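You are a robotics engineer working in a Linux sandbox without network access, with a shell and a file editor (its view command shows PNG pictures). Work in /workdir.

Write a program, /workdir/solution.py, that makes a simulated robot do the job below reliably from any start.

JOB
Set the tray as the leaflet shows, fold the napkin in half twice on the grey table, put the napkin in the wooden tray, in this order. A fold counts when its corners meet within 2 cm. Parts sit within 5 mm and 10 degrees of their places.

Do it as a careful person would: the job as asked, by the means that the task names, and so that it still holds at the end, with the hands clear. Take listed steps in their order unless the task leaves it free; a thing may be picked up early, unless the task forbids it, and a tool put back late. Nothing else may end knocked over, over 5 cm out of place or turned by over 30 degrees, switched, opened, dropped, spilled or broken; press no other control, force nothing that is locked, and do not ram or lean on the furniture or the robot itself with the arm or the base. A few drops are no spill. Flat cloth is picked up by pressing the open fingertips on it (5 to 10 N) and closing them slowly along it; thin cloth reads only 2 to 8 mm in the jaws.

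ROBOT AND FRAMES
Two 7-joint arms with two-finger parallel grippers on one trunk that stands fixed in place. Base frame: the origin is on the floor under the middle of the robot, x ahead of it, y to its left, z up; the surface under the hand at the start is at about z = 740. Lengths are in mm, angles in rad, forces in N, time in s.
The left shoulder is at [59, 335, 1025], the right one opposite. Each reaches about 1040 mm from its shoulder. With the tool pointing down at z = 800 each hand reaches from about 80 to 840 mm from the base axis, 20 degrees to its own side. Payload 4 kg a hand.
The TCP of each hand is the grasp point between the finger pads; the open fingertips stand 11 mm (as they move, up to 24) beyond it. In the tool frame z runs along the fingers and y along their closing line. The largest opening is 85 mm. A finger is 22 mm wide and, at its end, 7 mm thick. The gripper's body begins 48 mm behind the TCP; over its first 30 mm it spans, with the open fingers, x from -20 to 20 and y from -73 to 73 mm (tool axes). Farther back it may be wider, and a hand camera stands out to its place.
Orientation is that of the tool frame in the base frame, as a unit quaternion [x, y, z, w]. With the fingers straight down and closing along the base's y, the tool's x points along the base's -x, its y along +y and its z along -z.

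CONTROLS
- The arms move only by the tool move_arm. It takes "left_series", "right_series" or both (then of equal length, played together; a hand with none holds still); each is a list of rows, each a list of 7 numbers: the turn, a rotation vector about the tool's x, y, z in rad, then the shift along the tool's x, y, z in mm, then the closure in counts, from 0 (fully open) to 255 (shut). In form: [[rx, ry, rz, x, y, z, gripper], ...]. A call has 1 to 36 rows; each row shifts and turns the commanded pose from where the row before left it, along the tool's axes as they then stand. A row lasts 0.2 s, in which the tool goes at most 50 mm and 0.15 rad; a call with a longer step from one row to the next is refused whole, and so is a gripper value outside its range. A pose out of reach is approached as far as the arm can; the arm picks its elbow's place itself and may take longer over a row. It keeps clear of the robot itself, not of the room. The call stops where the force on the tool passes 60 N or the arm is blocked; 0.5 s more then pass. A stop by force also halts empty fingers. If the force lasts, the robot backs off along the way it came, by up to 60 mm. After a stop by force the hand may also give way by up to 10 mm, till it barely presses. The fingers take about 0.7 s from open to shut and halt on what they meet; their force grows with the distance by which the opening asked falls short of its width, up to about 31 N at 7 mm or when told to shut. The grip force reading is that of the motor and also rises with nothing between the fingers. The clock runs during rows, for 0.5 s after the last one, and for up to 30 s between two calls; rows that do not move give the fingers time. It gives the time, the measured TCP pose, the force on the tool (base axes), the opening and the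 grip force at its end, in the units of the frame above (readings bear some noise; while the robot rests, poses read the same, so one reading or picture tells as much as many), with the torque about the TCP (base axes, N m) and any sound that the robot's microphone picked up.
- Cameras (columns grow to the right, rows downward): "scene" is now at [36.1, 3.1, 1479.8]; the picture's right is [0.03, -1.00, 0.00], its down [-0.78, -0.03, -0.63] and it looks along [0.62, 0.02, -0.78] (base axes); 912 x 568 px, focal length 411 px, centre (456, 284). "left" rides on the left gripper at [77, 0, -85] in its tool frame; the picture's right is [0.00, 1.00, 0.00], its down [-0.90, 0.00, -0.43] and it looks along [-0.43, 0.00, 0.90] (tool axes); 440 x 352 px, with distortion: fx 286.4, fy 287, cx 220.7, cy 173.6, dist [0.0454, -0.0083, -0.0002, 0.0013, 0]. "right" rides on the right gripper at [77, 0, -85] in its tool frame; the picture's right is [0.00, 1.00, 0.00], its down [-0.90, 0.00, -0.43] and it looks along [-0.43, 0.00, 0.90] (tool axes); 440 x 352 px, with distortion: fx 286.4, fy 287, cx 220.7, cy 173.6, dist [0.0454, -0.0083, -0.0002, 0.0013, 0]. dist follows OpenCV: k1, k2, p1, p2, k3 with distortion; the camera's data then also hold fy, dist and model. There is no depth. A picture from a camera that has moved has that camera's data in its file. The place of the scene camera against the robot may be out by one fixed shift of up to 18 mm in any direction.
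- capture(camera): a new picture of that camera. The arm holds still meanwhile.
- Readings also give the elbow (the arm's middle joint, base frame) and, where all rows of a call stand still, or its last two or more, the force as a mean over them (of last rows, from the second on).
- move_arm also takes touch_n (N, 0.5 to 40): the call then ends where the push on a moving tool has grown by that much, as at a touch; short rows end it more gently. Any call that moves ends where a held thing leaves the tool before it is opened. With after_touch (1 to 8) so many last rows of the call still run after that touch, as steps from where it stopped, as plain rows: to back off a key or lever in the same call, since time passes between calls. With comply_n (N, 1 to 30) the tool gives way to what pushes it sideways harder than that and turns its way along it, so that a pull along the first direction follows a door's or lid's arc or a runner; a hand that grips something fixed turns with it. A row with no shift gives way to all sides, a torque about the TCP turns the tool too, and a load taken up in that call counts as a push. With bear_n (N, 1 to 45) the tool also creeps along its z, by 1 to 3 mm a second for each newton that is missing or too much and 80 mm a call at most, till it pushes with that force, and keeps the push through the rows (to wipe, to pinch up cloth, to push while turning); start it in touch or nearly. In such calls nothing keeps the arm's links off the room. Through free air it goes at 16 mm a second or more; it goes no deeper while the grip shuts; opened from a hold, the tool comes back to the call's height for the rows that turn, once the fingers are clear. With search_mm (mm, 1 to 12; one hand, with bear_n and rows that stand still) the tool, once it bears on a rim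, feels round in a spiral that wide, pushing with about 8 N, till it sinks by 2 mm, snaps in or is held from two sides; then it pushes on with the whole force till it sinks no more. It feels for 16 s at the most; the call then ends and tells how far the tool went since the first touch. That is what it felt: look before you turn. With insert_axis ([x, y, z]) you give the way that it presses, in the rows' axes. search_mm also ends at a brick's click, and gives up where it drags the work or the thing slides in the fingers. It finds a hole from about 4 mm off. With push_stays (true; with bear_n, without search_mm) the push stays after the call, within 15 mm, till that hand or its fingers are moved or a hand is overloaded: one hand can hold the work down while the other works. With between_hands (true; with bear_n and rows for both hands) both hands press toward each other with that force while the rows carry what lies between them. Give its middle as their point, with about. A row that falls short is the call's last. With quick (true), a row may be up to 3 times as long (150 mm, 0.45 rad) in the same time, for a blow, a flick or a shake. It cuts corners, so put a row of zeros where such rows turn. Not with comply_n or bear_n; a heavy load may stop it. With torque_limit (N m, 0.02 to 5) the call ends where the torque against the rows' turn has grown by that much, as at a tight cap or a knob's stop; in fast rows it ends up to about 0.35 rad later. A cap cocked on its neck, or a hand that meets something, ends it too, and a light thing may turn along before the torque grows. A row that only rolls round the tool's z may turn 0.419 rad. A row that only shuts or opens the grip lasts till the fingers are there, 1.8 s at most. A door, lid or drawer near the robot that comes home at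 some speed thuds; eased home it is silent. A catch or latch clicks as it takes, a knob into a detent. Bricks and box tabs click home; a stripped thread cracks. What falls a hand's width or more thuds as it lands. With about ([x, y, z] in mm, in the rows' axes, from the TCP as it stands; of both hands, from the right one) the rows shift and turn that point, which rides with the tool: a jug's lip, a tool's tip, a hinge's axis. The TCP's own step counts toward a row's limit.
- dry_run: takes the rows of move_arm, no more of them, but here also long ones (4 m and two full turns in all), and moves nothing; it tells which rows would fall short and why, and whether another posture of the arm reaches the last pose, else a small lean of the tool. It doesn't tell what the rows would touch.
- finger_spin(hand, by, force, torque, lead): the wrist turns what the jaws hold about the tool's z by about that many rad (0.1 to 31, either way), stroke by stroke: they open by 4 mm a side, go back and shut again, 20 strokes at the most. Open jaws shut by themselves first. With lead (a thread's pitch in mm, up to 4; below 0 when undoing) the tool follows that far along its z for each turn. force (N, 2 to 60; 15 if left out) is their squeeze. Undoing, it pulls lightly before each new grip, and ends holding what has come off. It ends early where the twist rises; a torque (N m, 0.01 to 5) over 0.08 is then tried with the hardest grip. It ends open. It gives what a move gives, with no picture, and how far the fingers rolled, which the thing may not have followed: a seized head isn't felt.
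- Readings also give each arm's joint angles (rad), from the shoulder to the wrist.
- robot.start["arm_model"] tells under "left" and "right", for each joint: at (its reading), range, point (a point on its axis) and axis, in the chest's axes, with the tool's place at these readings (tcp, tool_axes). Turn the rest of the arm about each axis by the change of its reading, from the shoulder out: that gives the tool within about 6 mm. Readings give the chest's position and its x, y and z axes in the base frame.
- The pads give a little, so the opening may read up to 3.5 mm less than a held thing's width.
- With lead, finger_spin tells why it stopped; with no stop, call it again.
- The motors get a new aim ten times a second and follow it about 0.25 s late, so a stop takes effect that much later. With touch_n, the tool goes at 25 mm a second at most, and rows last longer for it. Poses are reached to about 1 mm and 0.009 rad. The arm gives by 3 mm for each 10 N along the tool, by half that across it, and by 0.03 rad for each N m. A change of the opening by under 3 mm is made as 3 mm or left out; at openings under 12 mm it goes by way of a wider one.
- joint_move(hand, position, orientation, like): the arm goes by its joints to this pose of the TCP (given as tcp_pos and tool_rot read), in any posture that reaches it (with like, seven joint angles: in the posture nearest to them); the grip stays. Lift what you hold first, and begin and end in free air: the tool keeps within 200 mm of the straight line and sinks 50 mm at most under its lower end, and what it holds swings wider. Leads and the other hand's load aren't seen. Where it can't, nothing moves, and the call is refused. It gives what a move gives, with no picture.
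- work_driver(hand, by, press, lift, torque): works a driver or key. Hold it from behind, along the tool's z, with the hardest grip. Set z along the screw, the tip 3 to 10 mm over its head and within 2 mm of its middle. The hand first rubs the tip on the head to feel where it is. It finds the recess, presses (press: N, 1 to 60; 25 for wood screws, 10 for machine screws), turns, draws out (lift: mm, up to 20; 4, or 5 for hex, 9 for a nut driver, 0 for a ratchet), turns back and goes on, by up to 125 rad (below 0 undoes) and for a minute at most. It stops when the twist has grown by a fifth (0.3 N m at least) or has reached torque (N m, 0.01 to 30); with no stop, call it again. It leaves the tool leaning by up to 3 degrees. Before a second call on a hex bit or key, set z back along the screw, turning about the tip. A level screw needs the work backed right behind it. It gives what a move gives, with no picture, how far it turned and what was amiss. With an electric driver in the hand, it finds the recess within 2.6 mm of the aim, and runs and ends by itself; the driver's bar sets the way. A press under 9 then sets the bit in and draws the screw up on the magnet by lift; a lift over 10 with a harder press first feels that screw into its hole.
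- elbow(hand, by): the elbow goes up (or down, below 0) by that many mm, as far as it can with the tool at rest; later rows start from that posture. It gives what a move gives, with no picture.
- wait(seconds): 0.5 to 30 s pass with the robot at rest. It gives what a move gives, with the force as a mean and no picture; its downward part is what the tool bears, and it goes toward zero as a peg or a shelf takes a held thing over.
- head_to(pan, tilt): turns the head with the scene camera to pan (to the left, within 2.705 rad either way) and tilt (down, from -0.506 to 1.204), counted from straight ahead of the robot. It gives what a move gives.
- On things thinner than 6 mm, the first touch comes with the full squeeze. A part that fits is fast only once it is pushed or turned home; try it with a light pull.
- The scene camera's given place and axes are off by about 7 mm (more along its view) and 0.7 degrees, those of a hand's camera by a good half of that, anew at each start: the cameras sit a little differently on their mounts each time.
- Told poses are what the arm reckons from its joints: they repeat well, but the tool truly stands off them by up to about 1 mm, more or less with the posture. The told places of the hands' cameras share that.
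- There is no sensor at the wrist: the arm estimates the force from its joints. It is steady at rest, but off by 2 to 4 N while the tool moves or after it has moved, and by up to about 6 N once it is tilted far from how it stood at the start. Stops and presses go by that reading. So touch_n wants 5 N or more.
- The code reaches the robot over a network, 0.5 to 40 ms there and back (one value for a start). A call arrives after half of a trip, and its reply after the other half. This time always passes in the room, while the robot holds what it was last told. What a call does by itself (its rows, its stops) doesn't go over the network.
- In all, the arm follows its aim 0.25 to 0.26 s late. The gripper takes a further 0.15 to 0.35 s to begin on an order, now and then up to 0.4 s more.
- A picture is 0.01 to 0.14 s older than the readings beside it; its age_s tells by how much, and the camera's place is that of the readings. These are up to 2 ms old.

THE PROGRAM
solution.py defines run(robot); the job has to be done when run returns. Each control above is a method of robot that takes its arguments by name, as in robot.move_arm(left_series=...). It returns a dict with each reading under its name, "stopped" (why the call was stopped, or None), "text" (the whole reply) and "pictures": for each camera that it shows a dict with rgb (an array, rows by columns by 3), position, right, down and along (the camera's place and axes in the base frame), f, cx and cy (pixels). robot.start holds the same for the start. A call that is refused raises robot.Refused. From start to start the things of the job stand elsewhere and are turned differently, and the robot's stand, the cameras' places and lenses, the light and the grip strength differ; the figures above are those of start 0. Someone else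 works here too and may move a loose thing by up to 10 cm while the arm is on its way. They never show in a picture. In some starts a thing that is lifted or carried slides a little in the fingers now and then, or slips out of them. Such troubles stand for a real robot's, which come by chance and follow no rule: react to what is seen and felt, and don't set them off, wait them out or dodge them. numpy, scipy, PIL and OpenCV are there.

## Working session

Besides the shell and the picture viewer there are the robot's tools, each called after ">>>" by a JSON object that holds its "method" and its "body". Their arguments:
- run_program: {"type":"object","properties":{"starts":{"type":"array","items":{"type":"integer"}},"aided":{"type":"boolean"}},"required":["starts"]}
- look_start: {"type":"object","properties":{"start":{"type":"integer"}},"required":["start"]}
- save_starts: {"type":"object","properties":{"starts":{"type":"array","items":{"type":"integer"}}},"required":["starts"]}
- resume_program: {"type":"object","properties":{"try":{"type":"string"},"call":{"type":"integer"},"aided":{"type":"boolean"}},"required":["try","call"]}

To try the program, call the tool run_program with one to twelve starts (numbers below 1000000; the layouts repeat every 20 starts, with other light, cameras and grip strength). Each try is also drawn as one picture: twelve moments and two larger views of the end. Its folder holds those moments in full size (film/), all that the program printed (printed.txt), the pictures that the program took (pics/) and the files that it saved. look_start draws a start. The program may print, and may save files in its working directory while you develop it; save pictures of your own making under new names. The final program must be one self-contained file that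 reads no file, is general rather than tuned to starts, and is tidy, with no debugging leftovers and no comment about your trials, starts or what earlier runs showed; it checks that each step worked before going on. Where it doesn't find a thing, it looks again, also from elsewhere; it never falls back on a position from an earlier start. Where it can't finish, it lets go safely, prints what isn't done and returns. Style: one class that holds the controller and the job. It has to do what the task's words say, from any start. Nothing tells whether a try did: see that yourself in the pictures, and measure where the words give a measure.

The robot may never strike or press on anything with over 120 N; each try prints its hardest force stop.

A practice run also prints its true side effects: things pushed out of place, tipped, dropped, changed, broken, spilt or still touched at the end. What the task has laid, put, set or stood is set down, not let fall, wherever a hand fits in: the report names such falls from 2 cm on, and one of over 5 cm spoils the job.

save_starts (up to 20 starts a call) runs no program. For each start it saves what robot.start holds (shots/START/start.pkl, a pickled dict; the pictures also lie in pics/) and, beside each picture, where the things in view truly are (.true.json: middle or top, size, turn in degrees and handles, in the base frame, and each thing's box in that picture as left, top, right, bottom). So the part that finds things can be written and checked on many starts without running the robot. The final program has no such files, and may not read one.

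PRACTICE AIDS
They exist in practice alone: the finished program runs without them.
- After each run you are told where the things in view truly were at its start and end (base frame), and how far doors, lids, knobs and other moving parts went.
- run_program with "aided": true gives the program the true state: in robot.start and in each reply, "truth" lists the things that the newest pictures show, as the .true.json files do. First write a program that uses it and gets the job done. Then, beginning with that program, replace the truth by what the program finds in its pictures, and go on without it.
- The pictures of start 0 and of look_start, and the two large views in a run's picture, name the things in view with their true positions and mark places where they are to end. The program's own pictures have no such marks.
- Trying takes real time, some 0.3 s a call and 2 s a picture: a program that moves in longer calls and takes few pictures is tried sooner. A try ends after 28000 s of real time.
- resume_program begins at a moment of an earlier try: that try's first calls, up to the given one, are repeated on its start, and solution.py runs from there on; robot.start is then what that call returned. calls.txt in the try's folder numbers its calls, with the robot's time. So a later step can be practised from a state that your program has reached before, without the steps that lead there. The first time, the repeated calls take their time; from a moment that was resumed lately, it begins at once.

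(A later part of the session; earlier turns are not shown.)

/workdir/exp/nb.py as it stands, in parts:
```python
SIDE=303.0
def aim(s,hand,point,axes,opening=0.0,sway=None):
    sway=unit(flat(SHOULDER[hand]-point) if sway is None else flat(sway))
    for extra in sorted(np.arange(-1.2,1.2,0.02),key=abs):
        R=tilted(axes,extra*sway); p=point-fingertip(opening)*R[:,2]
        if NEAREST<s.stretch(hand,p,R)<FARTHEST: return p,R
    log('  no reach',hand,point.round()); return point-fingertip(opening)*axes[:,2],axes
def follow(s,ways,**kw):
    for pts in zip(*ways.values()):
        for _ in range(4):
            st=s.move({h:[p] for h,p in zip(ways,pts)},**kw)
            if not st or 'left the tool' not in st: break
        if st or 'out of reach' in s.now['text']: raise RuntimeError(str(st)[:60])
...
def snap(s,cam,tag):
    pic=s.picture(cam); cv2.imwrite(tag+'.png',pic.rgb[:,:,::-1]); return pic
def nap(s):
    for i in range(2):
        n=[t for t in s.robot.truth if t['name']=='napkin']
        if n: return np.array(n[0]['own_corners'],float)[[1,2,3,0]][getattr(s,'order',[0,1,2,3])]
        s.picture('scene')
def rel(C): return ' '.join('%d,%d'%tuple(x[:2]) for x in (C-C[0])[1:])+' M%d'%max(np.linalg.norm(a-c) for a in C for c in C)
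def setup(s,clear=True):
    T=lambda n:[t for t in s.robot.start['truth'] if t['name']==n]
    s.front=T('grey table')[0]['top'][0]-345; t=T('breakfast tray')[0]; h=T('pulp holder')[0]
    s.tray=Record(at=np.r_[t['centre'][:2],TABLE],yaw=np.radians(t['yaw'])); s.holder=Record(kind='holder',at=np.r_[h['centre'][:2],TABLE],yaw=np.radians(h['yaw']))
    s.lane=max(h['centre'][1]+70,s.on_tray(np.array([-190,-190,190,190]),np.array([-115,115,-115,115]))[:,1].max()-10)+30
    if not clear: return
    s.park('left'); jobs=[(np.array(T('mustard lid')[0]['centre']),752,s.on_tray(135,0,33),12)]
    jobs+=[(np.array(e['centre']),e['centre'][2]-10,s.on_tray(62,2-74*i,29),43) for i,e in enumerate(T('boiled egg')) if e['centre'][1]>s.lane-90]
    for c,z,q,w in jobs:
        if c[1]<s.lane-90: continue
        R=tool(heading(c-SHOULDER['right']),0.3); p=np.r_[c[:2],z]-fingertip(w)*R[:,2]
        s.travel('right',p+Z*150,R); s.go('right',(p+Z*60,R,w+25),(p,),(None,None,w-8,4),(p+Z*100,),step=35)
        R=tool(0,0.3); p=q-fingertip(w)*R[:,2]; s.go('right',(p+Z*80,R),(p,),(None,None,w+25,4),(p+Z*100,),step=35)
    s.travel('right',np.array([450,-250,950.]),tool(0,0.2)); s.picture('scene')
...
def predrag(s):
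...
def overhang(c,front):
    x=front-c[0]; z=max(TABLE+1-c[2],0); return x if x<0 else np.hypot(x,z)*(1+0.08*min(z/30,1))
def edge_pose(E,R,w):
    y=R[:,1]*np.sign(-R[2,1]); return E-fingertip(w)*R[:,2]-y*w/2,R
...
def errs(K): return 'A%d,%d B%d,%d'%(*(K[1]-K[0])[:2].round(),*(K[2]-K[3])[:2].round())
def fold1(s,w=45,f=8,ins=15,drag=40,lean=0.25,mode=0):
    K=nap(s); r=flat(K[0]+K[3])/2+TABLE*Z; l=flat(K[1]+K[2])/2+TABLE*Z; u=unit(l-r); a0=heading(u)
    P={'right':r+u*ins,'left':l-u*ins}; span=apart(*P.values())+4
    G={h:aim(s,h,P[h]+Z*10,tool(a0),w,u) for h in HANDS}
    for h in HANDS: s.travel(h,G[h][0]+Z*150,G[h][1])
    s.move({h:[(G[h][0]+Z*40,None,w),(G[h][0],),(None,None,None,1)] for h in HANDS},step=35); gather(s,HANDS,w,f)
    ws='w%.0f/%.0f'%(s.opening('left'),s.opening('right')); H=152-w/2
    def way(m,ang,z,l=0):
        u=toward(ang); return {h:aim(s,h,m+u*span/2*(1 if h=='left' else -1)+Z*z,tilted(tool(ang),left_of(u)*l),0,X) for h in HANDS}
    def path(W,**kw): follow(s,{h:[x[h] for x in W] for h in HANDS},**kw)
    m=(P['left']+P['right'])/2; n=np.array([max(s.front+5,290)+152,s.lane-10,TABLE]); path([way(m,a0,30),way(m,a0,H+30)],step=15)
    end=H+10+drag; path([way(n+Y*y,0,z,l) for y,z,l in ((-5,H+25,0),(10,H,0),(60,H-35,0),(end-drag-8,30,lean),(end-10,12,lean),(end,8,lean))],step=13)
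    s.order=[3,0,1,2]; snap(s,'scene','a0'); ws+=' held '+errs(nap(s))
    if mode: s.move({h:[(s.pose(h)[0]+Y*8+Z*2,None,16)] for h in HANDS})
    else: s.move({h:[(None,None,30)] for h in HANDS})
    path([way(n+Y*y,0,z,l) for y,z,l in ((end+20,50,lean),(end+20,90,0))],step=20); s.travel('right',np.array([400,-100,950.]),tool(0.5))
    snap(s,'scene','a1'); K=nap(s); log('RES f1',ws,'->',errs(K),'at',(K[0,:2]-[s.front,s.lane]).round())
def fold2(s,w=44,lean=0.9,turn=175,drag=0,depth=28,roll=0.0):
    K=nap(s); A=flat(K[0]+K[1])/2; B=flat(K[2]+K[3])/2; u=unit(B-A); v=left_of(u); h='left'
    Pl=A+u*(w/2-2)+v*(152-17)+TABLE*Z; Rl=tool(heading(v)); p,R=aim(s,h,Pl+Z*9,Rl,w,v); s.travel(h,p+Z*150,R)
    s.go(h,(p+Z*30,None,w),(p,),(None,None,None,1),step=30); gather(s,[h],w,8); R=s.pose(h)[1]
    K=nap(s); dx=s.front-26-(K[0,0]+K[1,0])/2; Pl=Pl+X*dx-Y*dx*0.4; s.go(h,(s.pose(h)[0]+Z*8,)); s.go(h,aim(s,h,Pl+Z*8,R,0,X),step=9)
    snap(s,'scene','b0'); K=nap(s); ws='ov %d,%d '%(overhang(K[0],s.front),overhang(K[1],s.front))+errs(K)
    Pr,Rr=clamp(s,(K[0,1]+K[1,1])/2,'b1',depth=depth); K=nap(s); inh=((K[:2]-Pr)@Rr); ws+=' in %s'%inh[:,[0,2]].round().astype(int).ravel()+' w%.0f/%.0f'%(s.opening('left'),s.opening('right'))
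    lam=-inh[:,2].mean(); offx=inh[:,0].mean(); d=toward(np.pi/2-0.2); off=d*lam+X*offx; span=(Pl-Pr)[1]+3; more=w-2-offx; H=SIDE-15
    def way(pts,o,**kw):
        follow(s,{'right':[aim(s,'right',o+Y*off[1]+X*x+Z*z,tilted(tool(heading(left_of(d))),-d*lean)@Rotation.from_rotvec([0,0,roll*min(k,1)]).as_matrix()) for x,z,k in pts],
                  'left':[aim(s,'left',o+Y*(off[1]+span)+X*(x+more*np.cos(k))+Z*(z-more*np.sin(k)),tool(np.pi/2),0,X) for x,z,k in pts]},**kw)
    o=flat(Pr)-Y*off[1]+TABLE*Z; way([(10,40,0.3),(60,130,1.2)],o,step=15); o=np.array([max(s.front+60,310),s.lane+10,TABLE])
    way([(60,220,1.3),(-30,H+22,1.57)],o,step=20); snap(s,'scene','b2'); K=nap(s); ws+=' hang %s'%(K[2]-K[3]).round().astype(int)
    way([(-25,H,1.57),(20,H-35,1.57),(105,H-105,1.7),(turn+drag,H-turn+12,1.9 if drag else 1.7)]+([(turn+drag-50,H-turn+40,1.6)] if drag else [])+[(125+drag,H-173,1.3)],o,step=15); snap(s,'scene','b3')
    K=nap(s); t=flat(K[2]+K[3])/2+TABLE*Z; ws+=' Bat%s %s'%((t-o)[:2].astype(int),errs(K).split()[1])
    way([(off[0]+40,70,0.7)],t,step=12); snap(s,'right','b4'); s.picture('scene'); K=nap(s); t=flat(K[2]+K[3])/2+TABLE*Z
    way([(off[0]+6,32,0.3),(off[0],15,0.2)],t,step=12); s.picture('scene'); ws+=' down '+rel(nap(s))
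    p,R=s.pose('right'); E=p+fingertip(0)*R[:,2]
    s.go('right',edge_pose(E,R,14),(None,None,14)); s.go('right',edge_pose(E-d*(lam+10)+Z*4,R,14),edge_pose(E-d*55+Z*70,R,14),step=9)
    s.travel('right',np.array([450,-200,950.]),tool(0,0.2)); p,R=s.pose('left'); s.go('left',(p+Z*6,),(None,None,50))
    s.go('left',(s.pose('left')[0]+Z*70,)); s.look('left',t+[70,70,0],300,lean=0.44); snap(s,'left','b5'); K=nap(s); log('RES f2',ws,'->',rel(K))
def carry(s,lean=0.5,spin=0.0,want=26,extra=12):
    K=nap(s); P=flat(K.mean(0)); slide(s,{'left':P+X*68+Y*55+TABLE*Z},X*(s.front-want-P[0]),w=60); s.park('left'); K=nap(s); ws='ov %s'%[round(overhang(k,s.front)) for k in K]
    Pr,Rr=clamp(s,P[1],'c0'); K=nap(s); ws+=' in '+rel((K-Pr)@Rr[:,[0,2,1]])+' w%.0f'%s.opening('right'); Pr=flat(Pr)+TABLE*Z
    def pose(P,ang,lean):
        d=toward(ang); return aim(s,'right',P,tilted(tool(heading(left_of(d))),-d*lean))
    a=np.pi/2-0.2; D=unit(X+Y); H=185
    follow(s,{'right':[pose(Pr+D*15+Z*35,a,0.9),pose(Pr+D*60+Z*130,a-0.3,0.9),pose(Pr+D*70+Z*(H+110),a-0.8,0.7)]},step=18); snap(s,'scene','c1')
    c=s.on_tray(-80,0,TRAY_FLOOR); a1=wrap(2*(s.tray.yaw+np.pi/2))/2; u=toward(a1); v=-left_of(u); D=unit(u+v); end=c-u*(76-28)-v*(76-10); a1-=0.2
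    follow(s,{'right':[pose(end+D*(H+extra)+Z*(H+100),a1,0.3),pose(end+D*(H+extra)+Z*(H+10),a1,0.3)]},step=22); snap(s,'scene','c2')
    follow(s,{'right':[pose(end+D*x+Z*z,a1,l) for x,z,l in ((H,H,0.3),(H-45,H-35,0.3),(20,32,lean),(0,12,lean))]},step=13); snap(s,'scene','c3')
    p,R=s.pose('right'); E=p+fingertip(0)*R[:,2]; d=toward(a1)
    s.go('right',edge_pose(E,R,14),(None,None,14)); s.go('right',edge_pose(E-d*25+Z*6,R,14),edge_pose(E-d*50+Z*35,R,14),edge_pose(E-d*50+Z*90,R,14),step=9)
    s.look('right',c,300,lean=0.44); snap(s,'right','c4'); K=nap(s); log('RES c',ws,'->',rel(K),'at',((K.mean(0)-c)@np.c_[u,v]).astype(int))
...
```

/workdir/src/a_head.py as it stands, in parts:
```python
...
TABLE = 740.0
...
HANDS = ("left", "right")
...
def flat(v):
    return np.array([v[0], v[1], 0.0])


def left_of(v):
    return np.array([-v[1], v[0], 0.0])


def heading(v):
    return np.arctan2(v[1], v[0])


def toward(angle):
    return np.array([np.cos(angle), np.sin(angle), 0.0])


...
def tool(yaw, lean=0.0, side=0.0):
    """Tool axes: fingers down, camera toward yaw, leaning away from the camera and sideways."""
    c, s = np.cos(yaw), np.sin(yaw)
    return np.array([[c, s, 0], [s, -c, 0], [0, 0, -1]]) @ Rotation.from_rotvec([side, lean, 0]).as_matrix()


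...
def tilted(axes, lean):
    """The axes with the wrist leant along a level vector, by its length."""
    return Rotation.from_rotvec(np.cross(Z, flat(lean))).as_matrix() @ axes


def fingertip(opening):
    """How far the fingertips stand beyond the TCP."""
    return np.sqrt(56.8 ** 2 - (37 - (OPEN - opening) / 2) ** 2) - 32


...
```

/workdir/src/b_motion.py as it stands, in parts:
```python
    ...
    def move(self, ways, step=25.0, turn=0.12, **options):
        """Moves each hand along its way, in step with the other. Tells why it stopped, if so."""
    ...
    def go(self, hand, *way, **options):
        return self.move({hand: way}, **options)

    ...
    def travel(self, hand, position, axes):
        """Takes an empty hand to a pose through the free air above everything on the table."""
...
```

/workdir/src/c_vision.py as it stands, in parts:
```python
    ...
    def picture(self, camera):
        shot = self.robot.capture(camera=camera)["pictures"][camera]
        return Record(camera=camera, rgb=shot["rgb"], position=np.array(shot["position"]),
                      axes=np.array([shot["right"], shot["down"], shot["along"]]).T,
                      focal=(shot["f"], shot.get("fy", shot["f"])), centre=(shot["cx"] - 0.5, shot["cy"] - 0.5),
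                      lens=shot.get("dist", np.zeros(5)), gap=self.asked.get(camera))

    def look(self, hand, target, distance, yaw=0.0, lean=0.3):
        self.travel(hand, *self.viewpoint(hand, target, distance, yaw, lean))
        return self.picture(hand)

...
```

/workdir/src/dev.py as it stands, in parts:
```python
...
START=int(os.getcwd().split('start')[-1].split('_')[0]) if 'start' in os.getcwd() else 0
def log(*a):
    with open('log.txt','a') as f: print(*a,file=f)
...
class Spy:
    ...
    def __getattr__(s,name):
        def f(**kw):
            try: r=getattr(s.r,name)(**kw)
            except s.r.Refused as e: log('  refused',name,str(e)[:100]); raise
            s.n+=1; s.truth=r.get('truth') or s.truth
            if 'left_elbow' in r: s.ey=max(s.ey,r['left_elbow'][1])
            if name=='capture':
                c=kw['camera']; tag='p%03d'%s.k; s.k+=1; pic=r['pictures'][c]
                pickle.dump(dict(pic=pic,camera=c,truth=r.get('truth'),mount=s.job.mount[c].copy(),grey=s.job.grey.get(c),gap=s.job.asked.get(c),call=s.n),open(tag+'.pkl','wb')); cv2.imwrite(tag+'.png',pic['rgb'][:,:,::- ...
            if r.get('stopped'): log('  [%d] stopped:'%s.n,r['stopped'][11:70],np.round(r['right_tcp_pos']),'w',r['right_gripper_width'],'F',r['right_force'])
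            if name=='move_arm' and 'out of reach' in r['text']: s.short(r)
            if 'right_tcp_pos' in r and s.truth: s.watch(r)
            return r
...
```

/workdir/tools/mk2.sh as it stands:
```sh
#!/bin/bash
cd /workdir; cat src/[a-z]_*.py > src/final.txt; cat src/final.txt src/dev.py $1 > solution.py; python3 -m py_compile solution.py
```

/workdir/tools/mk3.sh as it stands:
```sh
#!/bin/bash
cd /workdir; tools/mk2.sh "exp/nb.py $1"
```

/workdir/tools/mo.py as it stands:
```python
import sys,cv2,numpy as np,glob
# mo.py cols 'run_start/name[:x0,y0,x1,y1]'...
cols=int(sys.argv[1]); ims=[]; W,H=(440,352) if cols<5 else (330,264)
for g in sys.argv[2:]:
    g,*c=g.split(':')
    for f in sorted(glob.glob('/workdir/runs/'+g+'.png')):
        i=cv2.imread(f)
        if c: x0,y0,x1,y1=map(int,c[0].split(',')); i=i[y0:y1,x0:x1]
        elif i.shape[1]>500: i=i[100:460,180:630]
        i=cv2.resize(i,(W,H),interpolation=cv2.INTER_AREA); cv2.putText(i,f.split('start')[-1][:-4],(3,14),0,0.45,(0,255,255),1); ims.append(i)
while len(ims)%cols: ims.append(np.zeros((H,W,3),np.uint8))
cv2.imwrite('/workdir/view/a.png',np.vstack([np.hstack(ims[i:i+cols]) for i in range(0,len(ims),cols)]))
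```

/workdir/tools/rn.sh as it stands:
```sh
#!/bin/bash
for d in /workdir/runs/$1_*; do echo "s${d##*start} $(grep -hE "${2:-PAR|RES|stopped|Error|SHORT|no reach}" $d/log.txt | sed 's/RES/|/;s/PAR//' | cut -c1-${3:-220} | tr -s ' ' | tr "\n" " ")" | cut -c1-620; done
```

View /workdir/view/a.png

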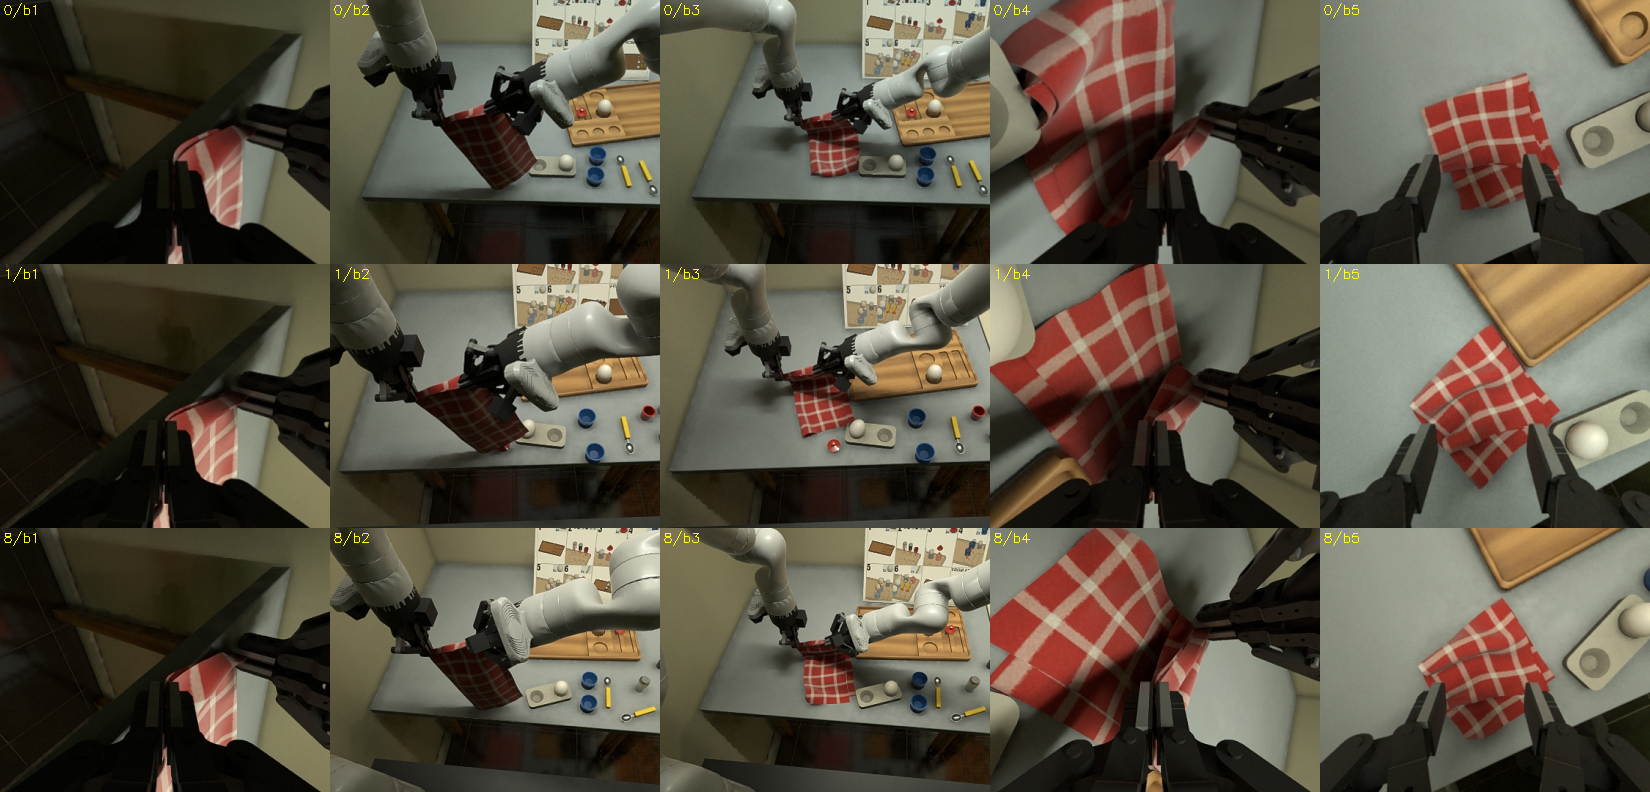

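```bash
cd /workdir && python3 - <<'E'
src=open('exp/nb.py').read()
src=src.replace("    for h in HANDS: s.travel(h,G[h][0]+Z*150,G[h][1])\n    s.move({h:[(G[h][0]+Z*40,None,w),(G[h][0],),(None,None,None,1)] for h in HANDS},step=35); gather",
"    s.travel('left',G['left'][0]+Z*150,G['left'][1]); s.travel('right',G['right'][0]+Z*140-Y*110,G['right'][1])\n    s.move({h:[(G[h][0]+Z*40,None,w),(G[h][0],),(None,None,None,1)] for h in HANDS},step=35); gather")
src=src.replace("ws+=' held '+errs(nap(s))","").replace("drag=40,lean=0.25,mode=0","drag=25,lean=0.0,mode=0")
i=src.index("    lam=-inh[:,2].mean()"); j=src.index("    p,R=s.pose('right'); E=p+fingertip(0)*R[:,2]\n    s.go('right',edge_pose(E,R,14),(None,None,14)); s.go('right',edge_pose(E-d*(lam")
src=src[:i]+'''    lam=-inh[:,2].mean(); offx=inh[:,0].mean(); d=toward(np.pi/2-0.2); off=d*lam+X*offx; span=(Pl-Pr)[1]+3; H=SIDE-15
    def way(pts,o,**kw):
        follow(s,{'right':[aim(s,'right',o+Y*off[1]+X*x+Z*z,tilted(tool(heading(left_of(d))),-d*lean)@Rotation.from_rotvec([0,0,k if page else roll*min(k,1)]).as_matrix()) for x,z,k in pts],
                  'left':[aim(s,'left',o+Y*(off[1]+span)+X*(x+more*np.cos(k))+Z*(z-more*np.sin(k)),tilted(tool(np.pi/2),X*0.13*k*page),0,X) for x,z,k in pts]},**kw)
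    o=flat(Pr)-Y*off[1]+TABLE*Z
    if page:
        t=flat(K[2]+K[3])/2+TABLE*Z; L=(t-o)[0]; way([(10,40,0.3),(L*0.2,95,0.9),(L*0.4,120,1.5),(L*0.6,115,2.1)],o,step=15); snap(s,'scene','b2'); way([(-70,70,2.6)],t,step=15); snap(s,'scene','b3')
        snap(s,'right','b4'); s.picture('scene'); K=nap(s); ws+=' Bmoved%s %s'%((flat(K[2]+K[3])/2-t)[:2].astype(int),errs(K).split()[1]); t=flat(K[2]+K[3])/2+TABLE*Z; ox=lam*d[0]-offx
        way([(ox-15,35,2.9),(ox,15,3.1)],t,step=12)
    else:
        way([(10,40,0.3),(60,130,1.2)],o,step=15); o=np.array([max(s.front+45,310),s.lane+25,TABLE])
        way([(50,220,1.3),(-30,H+22,1.57)],o,step=20); snap(s,'scene','b2'); K=nap(s); ws+=' hang %s %d'%((K[2]-K[3]).round().astype(int),(K[2]+K[3]-2*o)[1]/2)
        way([(-25,H,1.57),(10,H-35,1.57),(95,H-105,1.7),(turn-10,H-turn+12,2.0),(turn+drag,H-turn+12,2.2)],o,step=15); snap(s,'scene','b3'); ws+=' '+errs(nap(s)).split()[1]
        way([(turn+drag-35,H-turn+45,1.8),(125+drag,H-173,1.3)],o,step=15); s.picture('scene')
        K=nap(s); t=flat(K[2]+K[3])/2+TABLE*Z; ws+=' Bat%s %s'%((t-o)[:2].astype(int),errs(K).split()[1])
        way([(off[0]+40,70,0.7)],t,step=12); snap(s,'right','b4'); s.picture('scene'); K=nap(s); t=flat(K[2]+K[3])/2+TABLE*Z
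        way([(off[0]+6,32,0.3),(off[0],15,0.2)],t,step=12)
    s.picture('scene'); ws+=' down '+rel(nap(s))
'''+src[j:]
src=src.replace("depth=28,roll=0.0)","depth=28,roll=0.0,more=20,page=0)").replace("s.look('left',t+[70,70,0]","s.look('left',t+[70-140*page,70,0]")
src=src.replace("ws='ov %d,%d '%(overhang(K[0],s.front),overhang(K[1],s.front))+errs(K)","ws=''")
src=src.replace("pose(Pr+D*60+Z*130,a-0.3,0.9),pose(Pr+D*70+Z*(H+110),a-0.8,0.7)","pose(Pr+D*60+Z*130,a,0.9),pose(Pr+D*70+Z*(H+110),a,0.9)")
src=src.replace("follow(s,{'right':[pose(end+D*(H+extra)+Z*(H+100),a1,0.3),pose(","s.travel('right',*pose(end+D*(H+extra)+Z*(H+110),a1,0.3)); follow(s,{'right':[pose(")
src=src.replace("def setup(s,clear=True):","def setup(s,clear=True):\n    s.robot.quiet=1")
open('exp/nb.py','w').write(src)
d=open('src/dev.py').read()
d=d.replace("if r.get('stopped'): log(","if r.get('stopped') and not (s.quiet and 'left the tool' in r['stopped']): log(").replace("s.ns=0\n","s.ns=0; s.quiet=0\n")
open('src/dev.py','w').write(d)
E
cat > exp/n1.py <<'E'
S={0:dict(more=15,turn=225,drag=30),4:dict(more=25,turn=225,drag=30),7:dict(more=15,turn=250,drag=50),8:dict(more=20,turn=250,drag=30,roll=0.6),11:dict(more=20,turn=200,drag=50),12:dict(more=8,turn=225,drag=30),13:dict(page=1,more=20),14:dict(page=1,more=30,lean=0.7)}
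def main(s):
    W=S[START%20]; log('PAR',*W.values())
    setup(s); predrag(s); fold1(s); fold2(s,**W)
    if not W.get('page'): carry(s)
E
tools/mk3.sh exp/n1.py
```

```text
(no output)
```

>>> {"method": "run_program", "body": {"starts": [0,4,7,8,11,12,13,14], "aided": true}}

```text
start 0: the program ran to its end; ended at 220 s after 105 calls; force stops 0; side effects: bt napkin is still touched; picture: runs/040_start0/film.png
truly, at the start (base frame, mm): breakfast tray middle [717.0, -252.0, 751.0], turned 100.0 degrees; egg cup middle [463.0, -140.0, 758.0], turned 90.0 degrees; boiled egg middle [499.0, 12.0, 772.0], turned 90.0 degrees; egg cup middle [531.0, -153.0, 758.0], turned 90.0 degrees; boiled egg middle [499.0, -62.0, 772.0], turned 90.0 degrees; egg spoon middle [493.0, -227.0, 748.0], turned -84.0 degrees; egg spoon middle [472.0, -289.0, 748.0], turned 102.0 degrees; salt pot middle [469.0, -373.0, 768.0], turned -24.0 degrees; pepper pot middle [415.0, -359.0, 768.0], turned 13.0 degrees; mustard pot middle [536.0, -370.0, 757.0], turned -4.0 degrees; mustard lid middle [480.0, 159.0, 754.0], turned 70.0 degrees; napkin middle [710.0, 268.0, 740.0], its own corners [[528.0, 395.0, 741.0], [582.0, 97.0, 741.0], [882.0, 146.0, 741.0], [827.0, 444.0, 741.0]], 100% lying open; grey table top [747.0, 34.0, 740.0], turned 90.0 degrees; wooden tray top [731.0, -330.0, 748.0], turned 100.0 degrees; pulp holder middle [499.0, -25.0, 749.0], turned 90.0 degrees
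truly, at the end (base frame, mm): breakfast tray middle [717.0, -252.0, 751.0], turned 100.0 degrees; boiled egg middle [706.0, -191.0, 780.0], turned 50.0 degrees; boiled egg middle [497.0, -70.0, 772.0], turned 91.0 degrees; mustard lid middle [696.0, -119.0, 772.0], turned 18.0 degrees; napkin middle [560.0, 21.0, 991.0], its own corners [[502.0, 19.0, 1059.0], [507.0, 14.0, 1061.0], [547.0, -21.0, 1049.0], [533.0, 35.0, 1027.0]], 15% lying open; grey table top [747.0, 34.0, 740.0], turned 90.0 degrees; pulp holder middle [498.0, -30.0, 749.0], turned 89.0 degrees

start 4: the program ran to its end; ended at 264 s after 119 calls; force stops 0; side effects: none; picture: runs/040_start4/film.png
truly, at the start (base frame, mm): breakfast tray middle [572.0, -165.0, 751.0], turned -84.0 degrees; egg cup middle [310.0, -127.0, 758.0], turned 23.0 degrees; boiled egg middle [369.0, 46.0, 772.0], turned 89.0 degrees; egg cup middle [399.0, -145.0, 758.0], turned 91.0 degrees; boiled egg middle [289.0, 62.0, 768.0], turned -154.0 degrees; egg spoon middle [369.0, -223.0, 748.0], turned -90.0 degrees; egg spoon middle [355.0, -280.0, 748.0], turned -89.0 degrees; salt pot middle [351.0, -337.0, 768.0], turned 45.0 degrees; pepper pot middle [273.0, -414.0, 768.0], turned 68.0 degrees; mustard pot middle [371.0, -397.0, 757.0], turned 17.0 degrees; mustard lid middle [305.0, 192.0, 754.0], turned 4.0 degrees; napkin middle [570.0, 256.0, 740.0], its own corners [[405.0, 405.0, 741.0], [421.0, 103.0, 741.0], [725.0, 113.0, 741.0], [709.0, 415.0, 741.0]], 100% lying open; grey table top [597.0, 34.0, 740.0], turned 90.0 degrees; wooden tray top [564.0, -86.0, 748.0], turned -84.0 degrees; pulp holder middle [368.0, 9.0, 749.0], turned 89.0 degrees; breakfast leaflet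 middle [828.0, -180.0, 873.0], turned -91.0 degrees
truly, at the end (base frame, mm): breakfast tray middle [572.0, -165.0, 751.0], turned -84.0 degrees; napkin middle [571.0, -79.0, 761.0], its own corners [[505.0, -65.0, 749.0], [487.0, -33.0, 749.0], [565.0, -205.0, 759.0], [537.0, -118.0, 751.0]], 27% lying open; grey table top [597.0, 34.0, 740.0], turned 90.0 degrees

start 7: the program ran to its end; ended at 223 s after 106 calls; force stops 0; side effects: bt napkin is still touched; picture: runs/040_start7/film.png
truly, at the start (base frame, mm): breakfast tray middle [738.0, -137.0, 751.0], turned -88.0 degrees; egg cup middle [564.0, -81.0, 758.0], turned 61.0 degrees; boiled egg middle [480.0, 39.0, 772.0], turned 93.0 degrees; egg cup middle [471.0, -121.0, 758.0], turned 69.0 degrees; boiled egg middle [484.0, -35.0, 772.0], turned 93.0 degrees; egg spoon middle [493.0, -193.0, 748.0], turned -94.0 degrees; egg spoon middle [516.0, -247.0, 748.0], turned -89.0 degrees; salt pot middle [565.0, -369.0, 768.0], turned -133.0 degrees; pepper pot middle [497.0, -316.0, 768.0], turned 82.0 degrees; mustard pot middle [500.0, -376.0, 757.0], turned -2.0 degrees; mustard lid middle [459.0, 127.0, 754.0], turned -15.0 degrees; napkin middle [716.0, 256.0, 740.0], its own corners [[586.0, 436.0, 741.0], [538.0, 137.0, 741.0], [838.0, 84.0, 741.0], [885.0, 382.0, 741.0]], 100% lying open; grey table top [747.0, 34.0, 740.0], turned 90.0 degrees; wooden tray top [736.0, -57.0, 748.0], turned -88.0 degrees; pulp holder middle [482.0, 2.0, 749.0], turned 93.0 degrees
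truly, at the end (base frame, mm): breakfast tray middle [738.0, -137.0, 751.0], turned -88.0 degrees; boiled egg middle [484.0, -35.0, 772.0], turned 93.0 degrees; napkin middle [497.0, 157.0, 980.0], its own corners [[461.0, 132.0, 1056.0], [465.0, 133.0, 1055.0], [485.0, 116.0, 1059.0], [473.0, 150.0, 1036.0]], 14% lying open; grey table top [747.0, 34.0, 740.0], turned 90.0 degrees; wooden tray top [736.0, -57.0, 748.0], turned -88.0 degrees; pulp holder middle [482.0, 2.0, 749.0], turned 93.0 degrees

start 8: the program ran to its end; ended at 237 s after 116 calls; force stops 0; side effects: none; picture: runs/040_start8/film.png
truly, at the start (base frame, mm): breakfast tray middle [635.0, -83.0, 751.0], turned -87.0 degrees; egg cup middle [359.0, -103.0, 758.0], turned 90.0 degrees; boiled egg middle [372.0, 47.0, 772.0], turned 110.0 degrees; egg cup middle [437.0, -108.0, 758.0], turned 85.0 degrees; boiled egg middle [397.0, -23.0, 772.0], turned 110.0 degrees; egg spoon middle [410.0, -165.0, 748.0], turned -93.0 degrees; egg spoon middle [346.0, -247.0, 748.0], turned 22.0 degrees; salt pot middle [433.0, -264.0, 768.0], turned 97.0 degrees; pepper pot middle [520.0, -342.0, 768.0], turned -120.0 degrees; mustard pot middle [360.0, -338.0, 757.0], turned -166.0 degrees; mustard lid middle [342.0, 256.0, 754.0], turned -36.0 degrees; napkin middle [562.0, 340.0, 740.0], its own corners [[389.0, 479.0, 741.0], [422.0, 179.0, 741.0], [725.0, 207.0, 741.0], [691.0, 507.0, 741.0]], 100% lying open; grey table top [647.0, 84.0, 740.0], turned 90.0 degrees; wooden tray top [630.0, -3.0, 748.0], turned -87.0 degrees; pulp holder middle [385.0, 12.0, 749.0], turned 110.0 degrees; breakfast leaflet middle [876.0, -116.0, 873.0], turned -90.0 degrees
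truly, at the end (base frame, mm): breakfast tray middle [635.0, -83.0, 751.0], turned -87.0 degrees; boiled egg middle [397.0, -23.0, 772.0], turned 110.0 degrees; napkin middle [618.0, 10.0, 755.0], its own corners [[549.0, 76.0, 755.0], [547.0, 66.0, 755.0], [547.0, 57.0, 749.0], [564.0, 70.0, 749.0]], 26% lying open

start 11: the program ran to its end; ended at 237 s after 116 calls; force stops 0; side effects: none; picture: runs/040_start11/film.png
truly, at the start (base frame, mm): breakfast tray middle [612.0, -140.0, 751.0], turned -97.0 degrees; egg cup middle [347.0, -126.0, 758.0], turned 89.0 degrees; boiled egg middle [404.0, 36.0, 772.0], turned 81.0 degrees; egg cup middle [426.0, -120.0, 758.0], turned 74.0 degrees; boiled egg middle [392.0, -37.0, 772.0], turned 81.0 degrees; egg spoon middle [368.0, -216.0, 748.0], turned -96.0 degrees; egg spoon middle [399.0, -262.0, 748.0], turned -92.0 degrees; salt pot middle [415.0, -378.0, 768.0], turned -39.0 degrees; pepper pot middle [329.0, -402.0, 768.0], turned 175.0 degrees; mustard pot middle [341.0, -324.0, 757.0], turned -32.0 degrees; mustard lid middle [350.0, 147.0, 754.0], turned -135.0 degrees; napkin middle [577.0, 242.0, 740.0], its own corners [[417.0, 396.0, 741.0], [424.0, 94.0, 741.0], [727.0, 94.0, 741.0], [721.0, 397.0, 741.0]], 100% lying open; grey table top [647.0, 34.0, 740.0], turned 90.0 degrees; wooden tray top [621.0, -60.0, 748.0], turned -97.0 degrees; pulp holder middle [398.0, 0.0, 749.0], turned 81.0 degrees; breakfast leaflet middle [870.0, -178.0, 873.0], turned -90.0 degrees
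truly, at the end (base frame, mm): breakfast tray middle [612.0, -140.0, 751.0], turned -97.0 degrees; boiled egg middle [390.0, -44.0, 772.0], turned 81.0 degrees; napkin middle [611.0, -41.0, 756.0], its own corners [[553.0, 27.0, 770.0], [552.0, 20.0, 768.0], [540.0, 21.0, 749.0], [579.0, 20.0, 761.0]], 26% lying open

start 12: the program ran to its end; ended at 242 s after 115 calls; force stops 0; side effects: none; picture: runs/040_start12/film.png
truly, at the start (base frame, mm): breakfast tray middle [616.0, -148.0, 751.0], turned -91.0 degrees; egg cup middle [341.0, -107.0, 758.0], turned 84.0 degrees; boiled egg middle [366.0, 189.0, 768.0], turned 38.0 degrees; egg cup middle [444.0, -159.0, 758.0], turned 91.0 degrees; boiled egg middle [440.0, -83.0, 772.0], turned 96.0 degrees; egg spoon middle [404.0, -214.0, 748.0], turned -88.0 degrees; egg spoon middle [410.0, -295.0, 748.0], turned -116.0 degrees; salt pot middle [348.0, -380.0, 768.0], turned -77.0 degrees; pepper pot middle [404.0, -379.0, 768.0], turned -15.0 degrees; mustard pot middle [536.0, -391.0, 757.0], turned 106.0 degrees; mustard lid middle [374.0, 94.0, 754.0], turned 9.0 degrees; napkin middle [592.0, 283.0, 740.0], its own corners [[413.0, 415.0, 741.0], [460.0, 116.0, 741.0], [761.0, 157.0, 741.0], [714.0, 456.0, 741.0]], 100% lying open; grey table top [647.0, 34.0, 740.0], turned 90.0 degrees; wooden tray top [618.0, -68.0, 748.0], turned -91.0 degrees; pulp holder middle [436.0, -46.0, 749.0], turned 96.0 degrees; breakfast leaflet middle [883.0, -157.0, 873.0], turned -90.0 degrees
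truly, at the end (base frame, mm): breakfast tray middle [616.0, -148.0, 751.0], turned -91.0 degrees; boiled egg middle [440.0, -83.0, 772.0], turned 96.0 degrees; napkin middle [618.0, -55.0, 759.0], its own corners [[538.0, -11.0, 749.0], [555.0, -8.0, 750.0], [545.0, -156.0, 749.0], [561.0, -40.0, 749.0]], 27% lying open

start 13: the program ran to its end; ended at 164 s after 76 calls; force stops 0; side effects: none; picture: runs/040_start13/film.png
truly, at the start (base frame, mm): breakfast tray middle [659.0, -137.0, 751.0], turned -92.0 degrees; egg cup middle [403.0, -153.0, 758.0], turned 93.0 degrees; boiled egg middle [409.0, 40.0, 772.0], turned 85.0 degrees; egg cup middle [490.0, -140.0, 758.0], turned 89.0 degrees; boiled egg middle [403.0, -33.0, 772.0], turned 85.0 degrees; egg spoon middle [460.0, -214.0, 748.0], turned -100.0 degrees; egg spoon middle [458.0, -293.0, 748.0], turned -97.0 degrees; salt pot middle [453.0, -369.0, 768.0], turned -73.0 degrees; pepper pot middle [386.0, -405.0, 768.0], turned -19.0 degrees; mustard pot middle [603.0, -385.0, 757.0], turned -42.0 degrees; mustard lid middle [401.0, 203.0, 754.0], turned -108.0 degrees; napkin middle [605.0, 246.0, 740.0], its own corners [[455.0, 410.0, 741.0], [442.0, 108.0, 741.0], [745.0, 89.0, 741.0], [758.0, 391.0, 741.0]], 100% lying open; grey table top [697.0, 34.0, 740.0], turned 90.0 degrees; wooden tray top [661.0, -57.0, 748.0], turned -92.0 degrees; pulp holder middle [406.0, 3.0, 749.0], turned 85.0 degrees
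truly, at the end (base frame, mm): breakfast tray middle [659.0, -137.0, 751.0], turned -92.0 degrees; napkin middle [575.0, 217.0, 744.0], its own corners [[653.0, 146.0, 741.0], [657.0, 151.0, 741.0], [631.0, 136.0, 742.0], [628.0, 142.0, 741.0]], 27% lying open; grey table top [697.0, 34.0, 740.0], turned 90.0 degrees

start 14: the program ran to its end; ended at 143 s after 59 calls; force stops 0; side effects: bt napkin is still touched; picture: runs/040_start14/film.png
truly, at the start (base frame, mm): breakfast tray middle [710.0, -151.0, 751.0], turned -94.0 degrees; egg cup middle [421.0, -44.0, 758.0], turned 157.0 degrees; boiled egg middle [521.0, 31.0, 772.0], turned 84.0 degrees; egg cup middle [506.0, -146.0, 758.0], turned 106.0 degrees; boiled egg middle [513.0, -42.0, 772.0], turned 84.0 degrees; egg spoon middle [471.0, -210.0, 748.0], turned -97.0 degrees; egg spoon middle [495.0, -265.0, 748.0], turned -88.0 degrees; salt pot middle [434.0, -386.0, 768.0], turned 130.0 degrees; pepper pot middle [460.0, -316.0, 768.0], turned 122.0 degrees; mustard pot middle [519.0, -330.0, 757.0], turned 90.0 degrees; mustard lid middle [477.0, 215.0, 754.0], turned -40.0 degrees; napkin middle [686.0, 256.0, 740.0], its own corners [[531.0, 415.0, 741.0], [528.0, 112.0, 741.0], [832.0, 104.0, 741.0], [835.0, 406.0, 741.0]], 100% lying open; grey table top [747.0, 34.0, 740.0], turned 90.0 degrees; wooden tray top [716.0, -71.0, 748.0], turned -94.0 degrees; pulp holder middle [517.0, -5.0, 749.0], turned 84.0 degrees
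truly, at the end (base frame, mm): breakfast tray middle [710.0, -151.0, 751.0], turned -94.0 degrees; egg cup middle [421.0, -44.0, 758.0], turned 157.0 degrees; boiled egg middle [708.0, -212.0, 780.0], turned 46.0 degrees; boiled egg middle [513.0, -42.0, 772.0], turned 84.0 degrees; mustard lid middle [701.0, -285.0, 772.0], turned -95.0 degrees; napkin middle [645.0, 226.0, 800.0], its own corners [[580.0, 156.0, 860.0], [585.0, 159.0, 860.0], [648.0, 136.0, 742.0], [649.0, 142.0, 741.0]], 19% lying open; wooden tray top [716.0, -71.0, 748.0], turned -94.0 degrees; pulp holder middle [517.0, -5.0, 749.0], turned 84.0 degrees
```

```bash
cd /workdir && tools/rn.sh 040; python3 tools/mo.py 6 '040_start0/b[235]' '040_start7/b[235]' '040_start8/b[235]' '040_start11/b[235]' '040_start13/b[235]' '040_start14/b[235]'
```

```text
s0  15 225 30 | f1 w2/2 -> A6,-1 B5,-5 at [ 1. 24.] | f2 in [ 3 -32 -2 -31] w4/2 hang [ 7 -14 4] -37 B33,-39 Bat[ 80 -31] B34,-39 down 5,0 17,-27 -14,13 M50 -> 7,0 27,-21 -5,19 M51  [97] SHORT ['right(row 5: joint 7 at its end (1 is at the shoulder); short by 39.0 mm and 0.0']  [98] SHORT ['right(row 1: joint 7 at its end (1 is at the shoulder); short by 18.0 mm and 0.0']  if st or 'out of reach' in s.now['text']: raise RuntimeError(str(st)[:60]) RuntimeError: None  [101] SHORT ['right(row 1: joint 7 at its end (1 is at the shoulder); short by 16.0 mm and 0.1'] 
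s11  20 200 50 | f1 w2/2 -> A5,-1 B5,-5 at [ 2. 23.] | f2 in [ 6 -34 0 -33] w4/2 hang [ 8 -15 4] -44 B34,-37 Bat[ 83 -34] B35,-37 down 5,1 17,-25 -17,12 M50 -> 6,0 20,-16 -15,21 M50 | c ov [26, 21, 28, 34] in -6,-1 -24,-4 -3,33 M43 w4 -> -1,-7 -13,-6 26,-7 M40 at [-75 -73] 
s12  8 225 30 | f1 w2/2 -> A7,0 B4,-4 at [-1. 24.] | f2 in [ 7 -36 2 -32] w3/2 hang [ 3 -13 4] -30 B15,-24 Bat[ 45 -22] B15,-24 down 5,1 8,-20 -7,4 M41 -> 1,4 19,-12 4,12 M28  [88] SHORT ['right(row 3: joint 4, 7 at its end (1 is at the shoulder); short by 12.0 mm and '] | c ov [30, 28, 11, 26] in 1,6 -1,-16 0,7 M24 w4 -> 17,3 7,-145 23,-29 M148 at [-67 -13] 
s13  1 20 | f1 w2/2 -> A6,0 B4,-5 at [ 0. 23.] | f2 in [ 4 -34 0 -31] w5/2 Bmoved[0 1] B5,-5 down -10,4 -7,-10 -10,-5 M37 -> 4,5 -22,-10 -25,-4 M30 
s14  1 30 0.7 | f1 w2/2 -> A8,1 B3,-5 at [ 2. 23.]  [56] SHORT ['right(row 3: joint 5, 7 at its end (1 is at the shoulder); short by 5.0 mm and 0']  if st or 'out of reach' in s.now['text']: raise RuntimeError(str(st)[:60]) RuntimeError: None  [58] stopped: ft hand): the arm was blocked; the commanded pose is now th [594. 159. 874.] w 1.9 F [3.1, 2.4, -0.9] 
s4  25 225 30 | f1 w2/3 -> A8,0 B4,-5 at [33. 25.] | f2 in [ 6 -36 1 -33] w5/2 hang [ 10 -14 5] -51 B32,-36 Bat[ 76 -37] B32,-36 down 5,2 16,-27 -14,10 M48 -> 7,2 17,-20 -13,18 M48  [92] SHORT ['right(row 1: joint 4 at its end (1 is at the shoulder); short by 13.0 mm and 0.0'] | c ov [27, 20, 29, 34] in -9,9 -8,-9 0,24 M45 w2 -> -18,32 60,-140 32,-53 M189 at [-41 15] 
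s7  15 250 50 | f1 w2/2 -> A6,0 B4,-5 at [-2. 23.] | f2 in [ 5 -35 1 -34] w5/2 hang [ 6 -14 4] -36 B32,-39 Bat[104 -27] B34,-38 down 5,1 17,-27 -16,12 M51 -> 3,3 22,-20 -12,19 M51  [98] SHORT ['right(row 2: joint 7 at its end (1 is at the shoulder); short by 21.0 mm and 0.0']  [99] SHORT ['right(row 1: joint 7 at its end (1 is at the shoulder); short by 20.0 mm and 0.0']  if st or 'out of reach' in s.now['text']: raise RuntimeError(str(st)[:60]) RuntimeError: None  [102] SHORT ['right(row 1: joint 7 at its end (1 is at the shoulder); short by 20.0 mm and 0.1'] 
s8  20 250 30 0.6 | f1 w2/2 -> A6,-1 B4,-5 at [ 5. 23.] | f2 in [ 3 -33 -1 -32] w4/2 hang [ 3 -10 2] -26 B33,-3 Bat[ 70 -37] B33,-2 down 5,-1 16,-10 -17,-6 M40 -> 8,1 22,-2 -12,2 M34 | c ov [28, 20, 28, 35] in -6,-1 -17,10 -2,19 M21 w3 -> -2,-10 -2,-19 15,-6 M21 at [-75 -74] 
```

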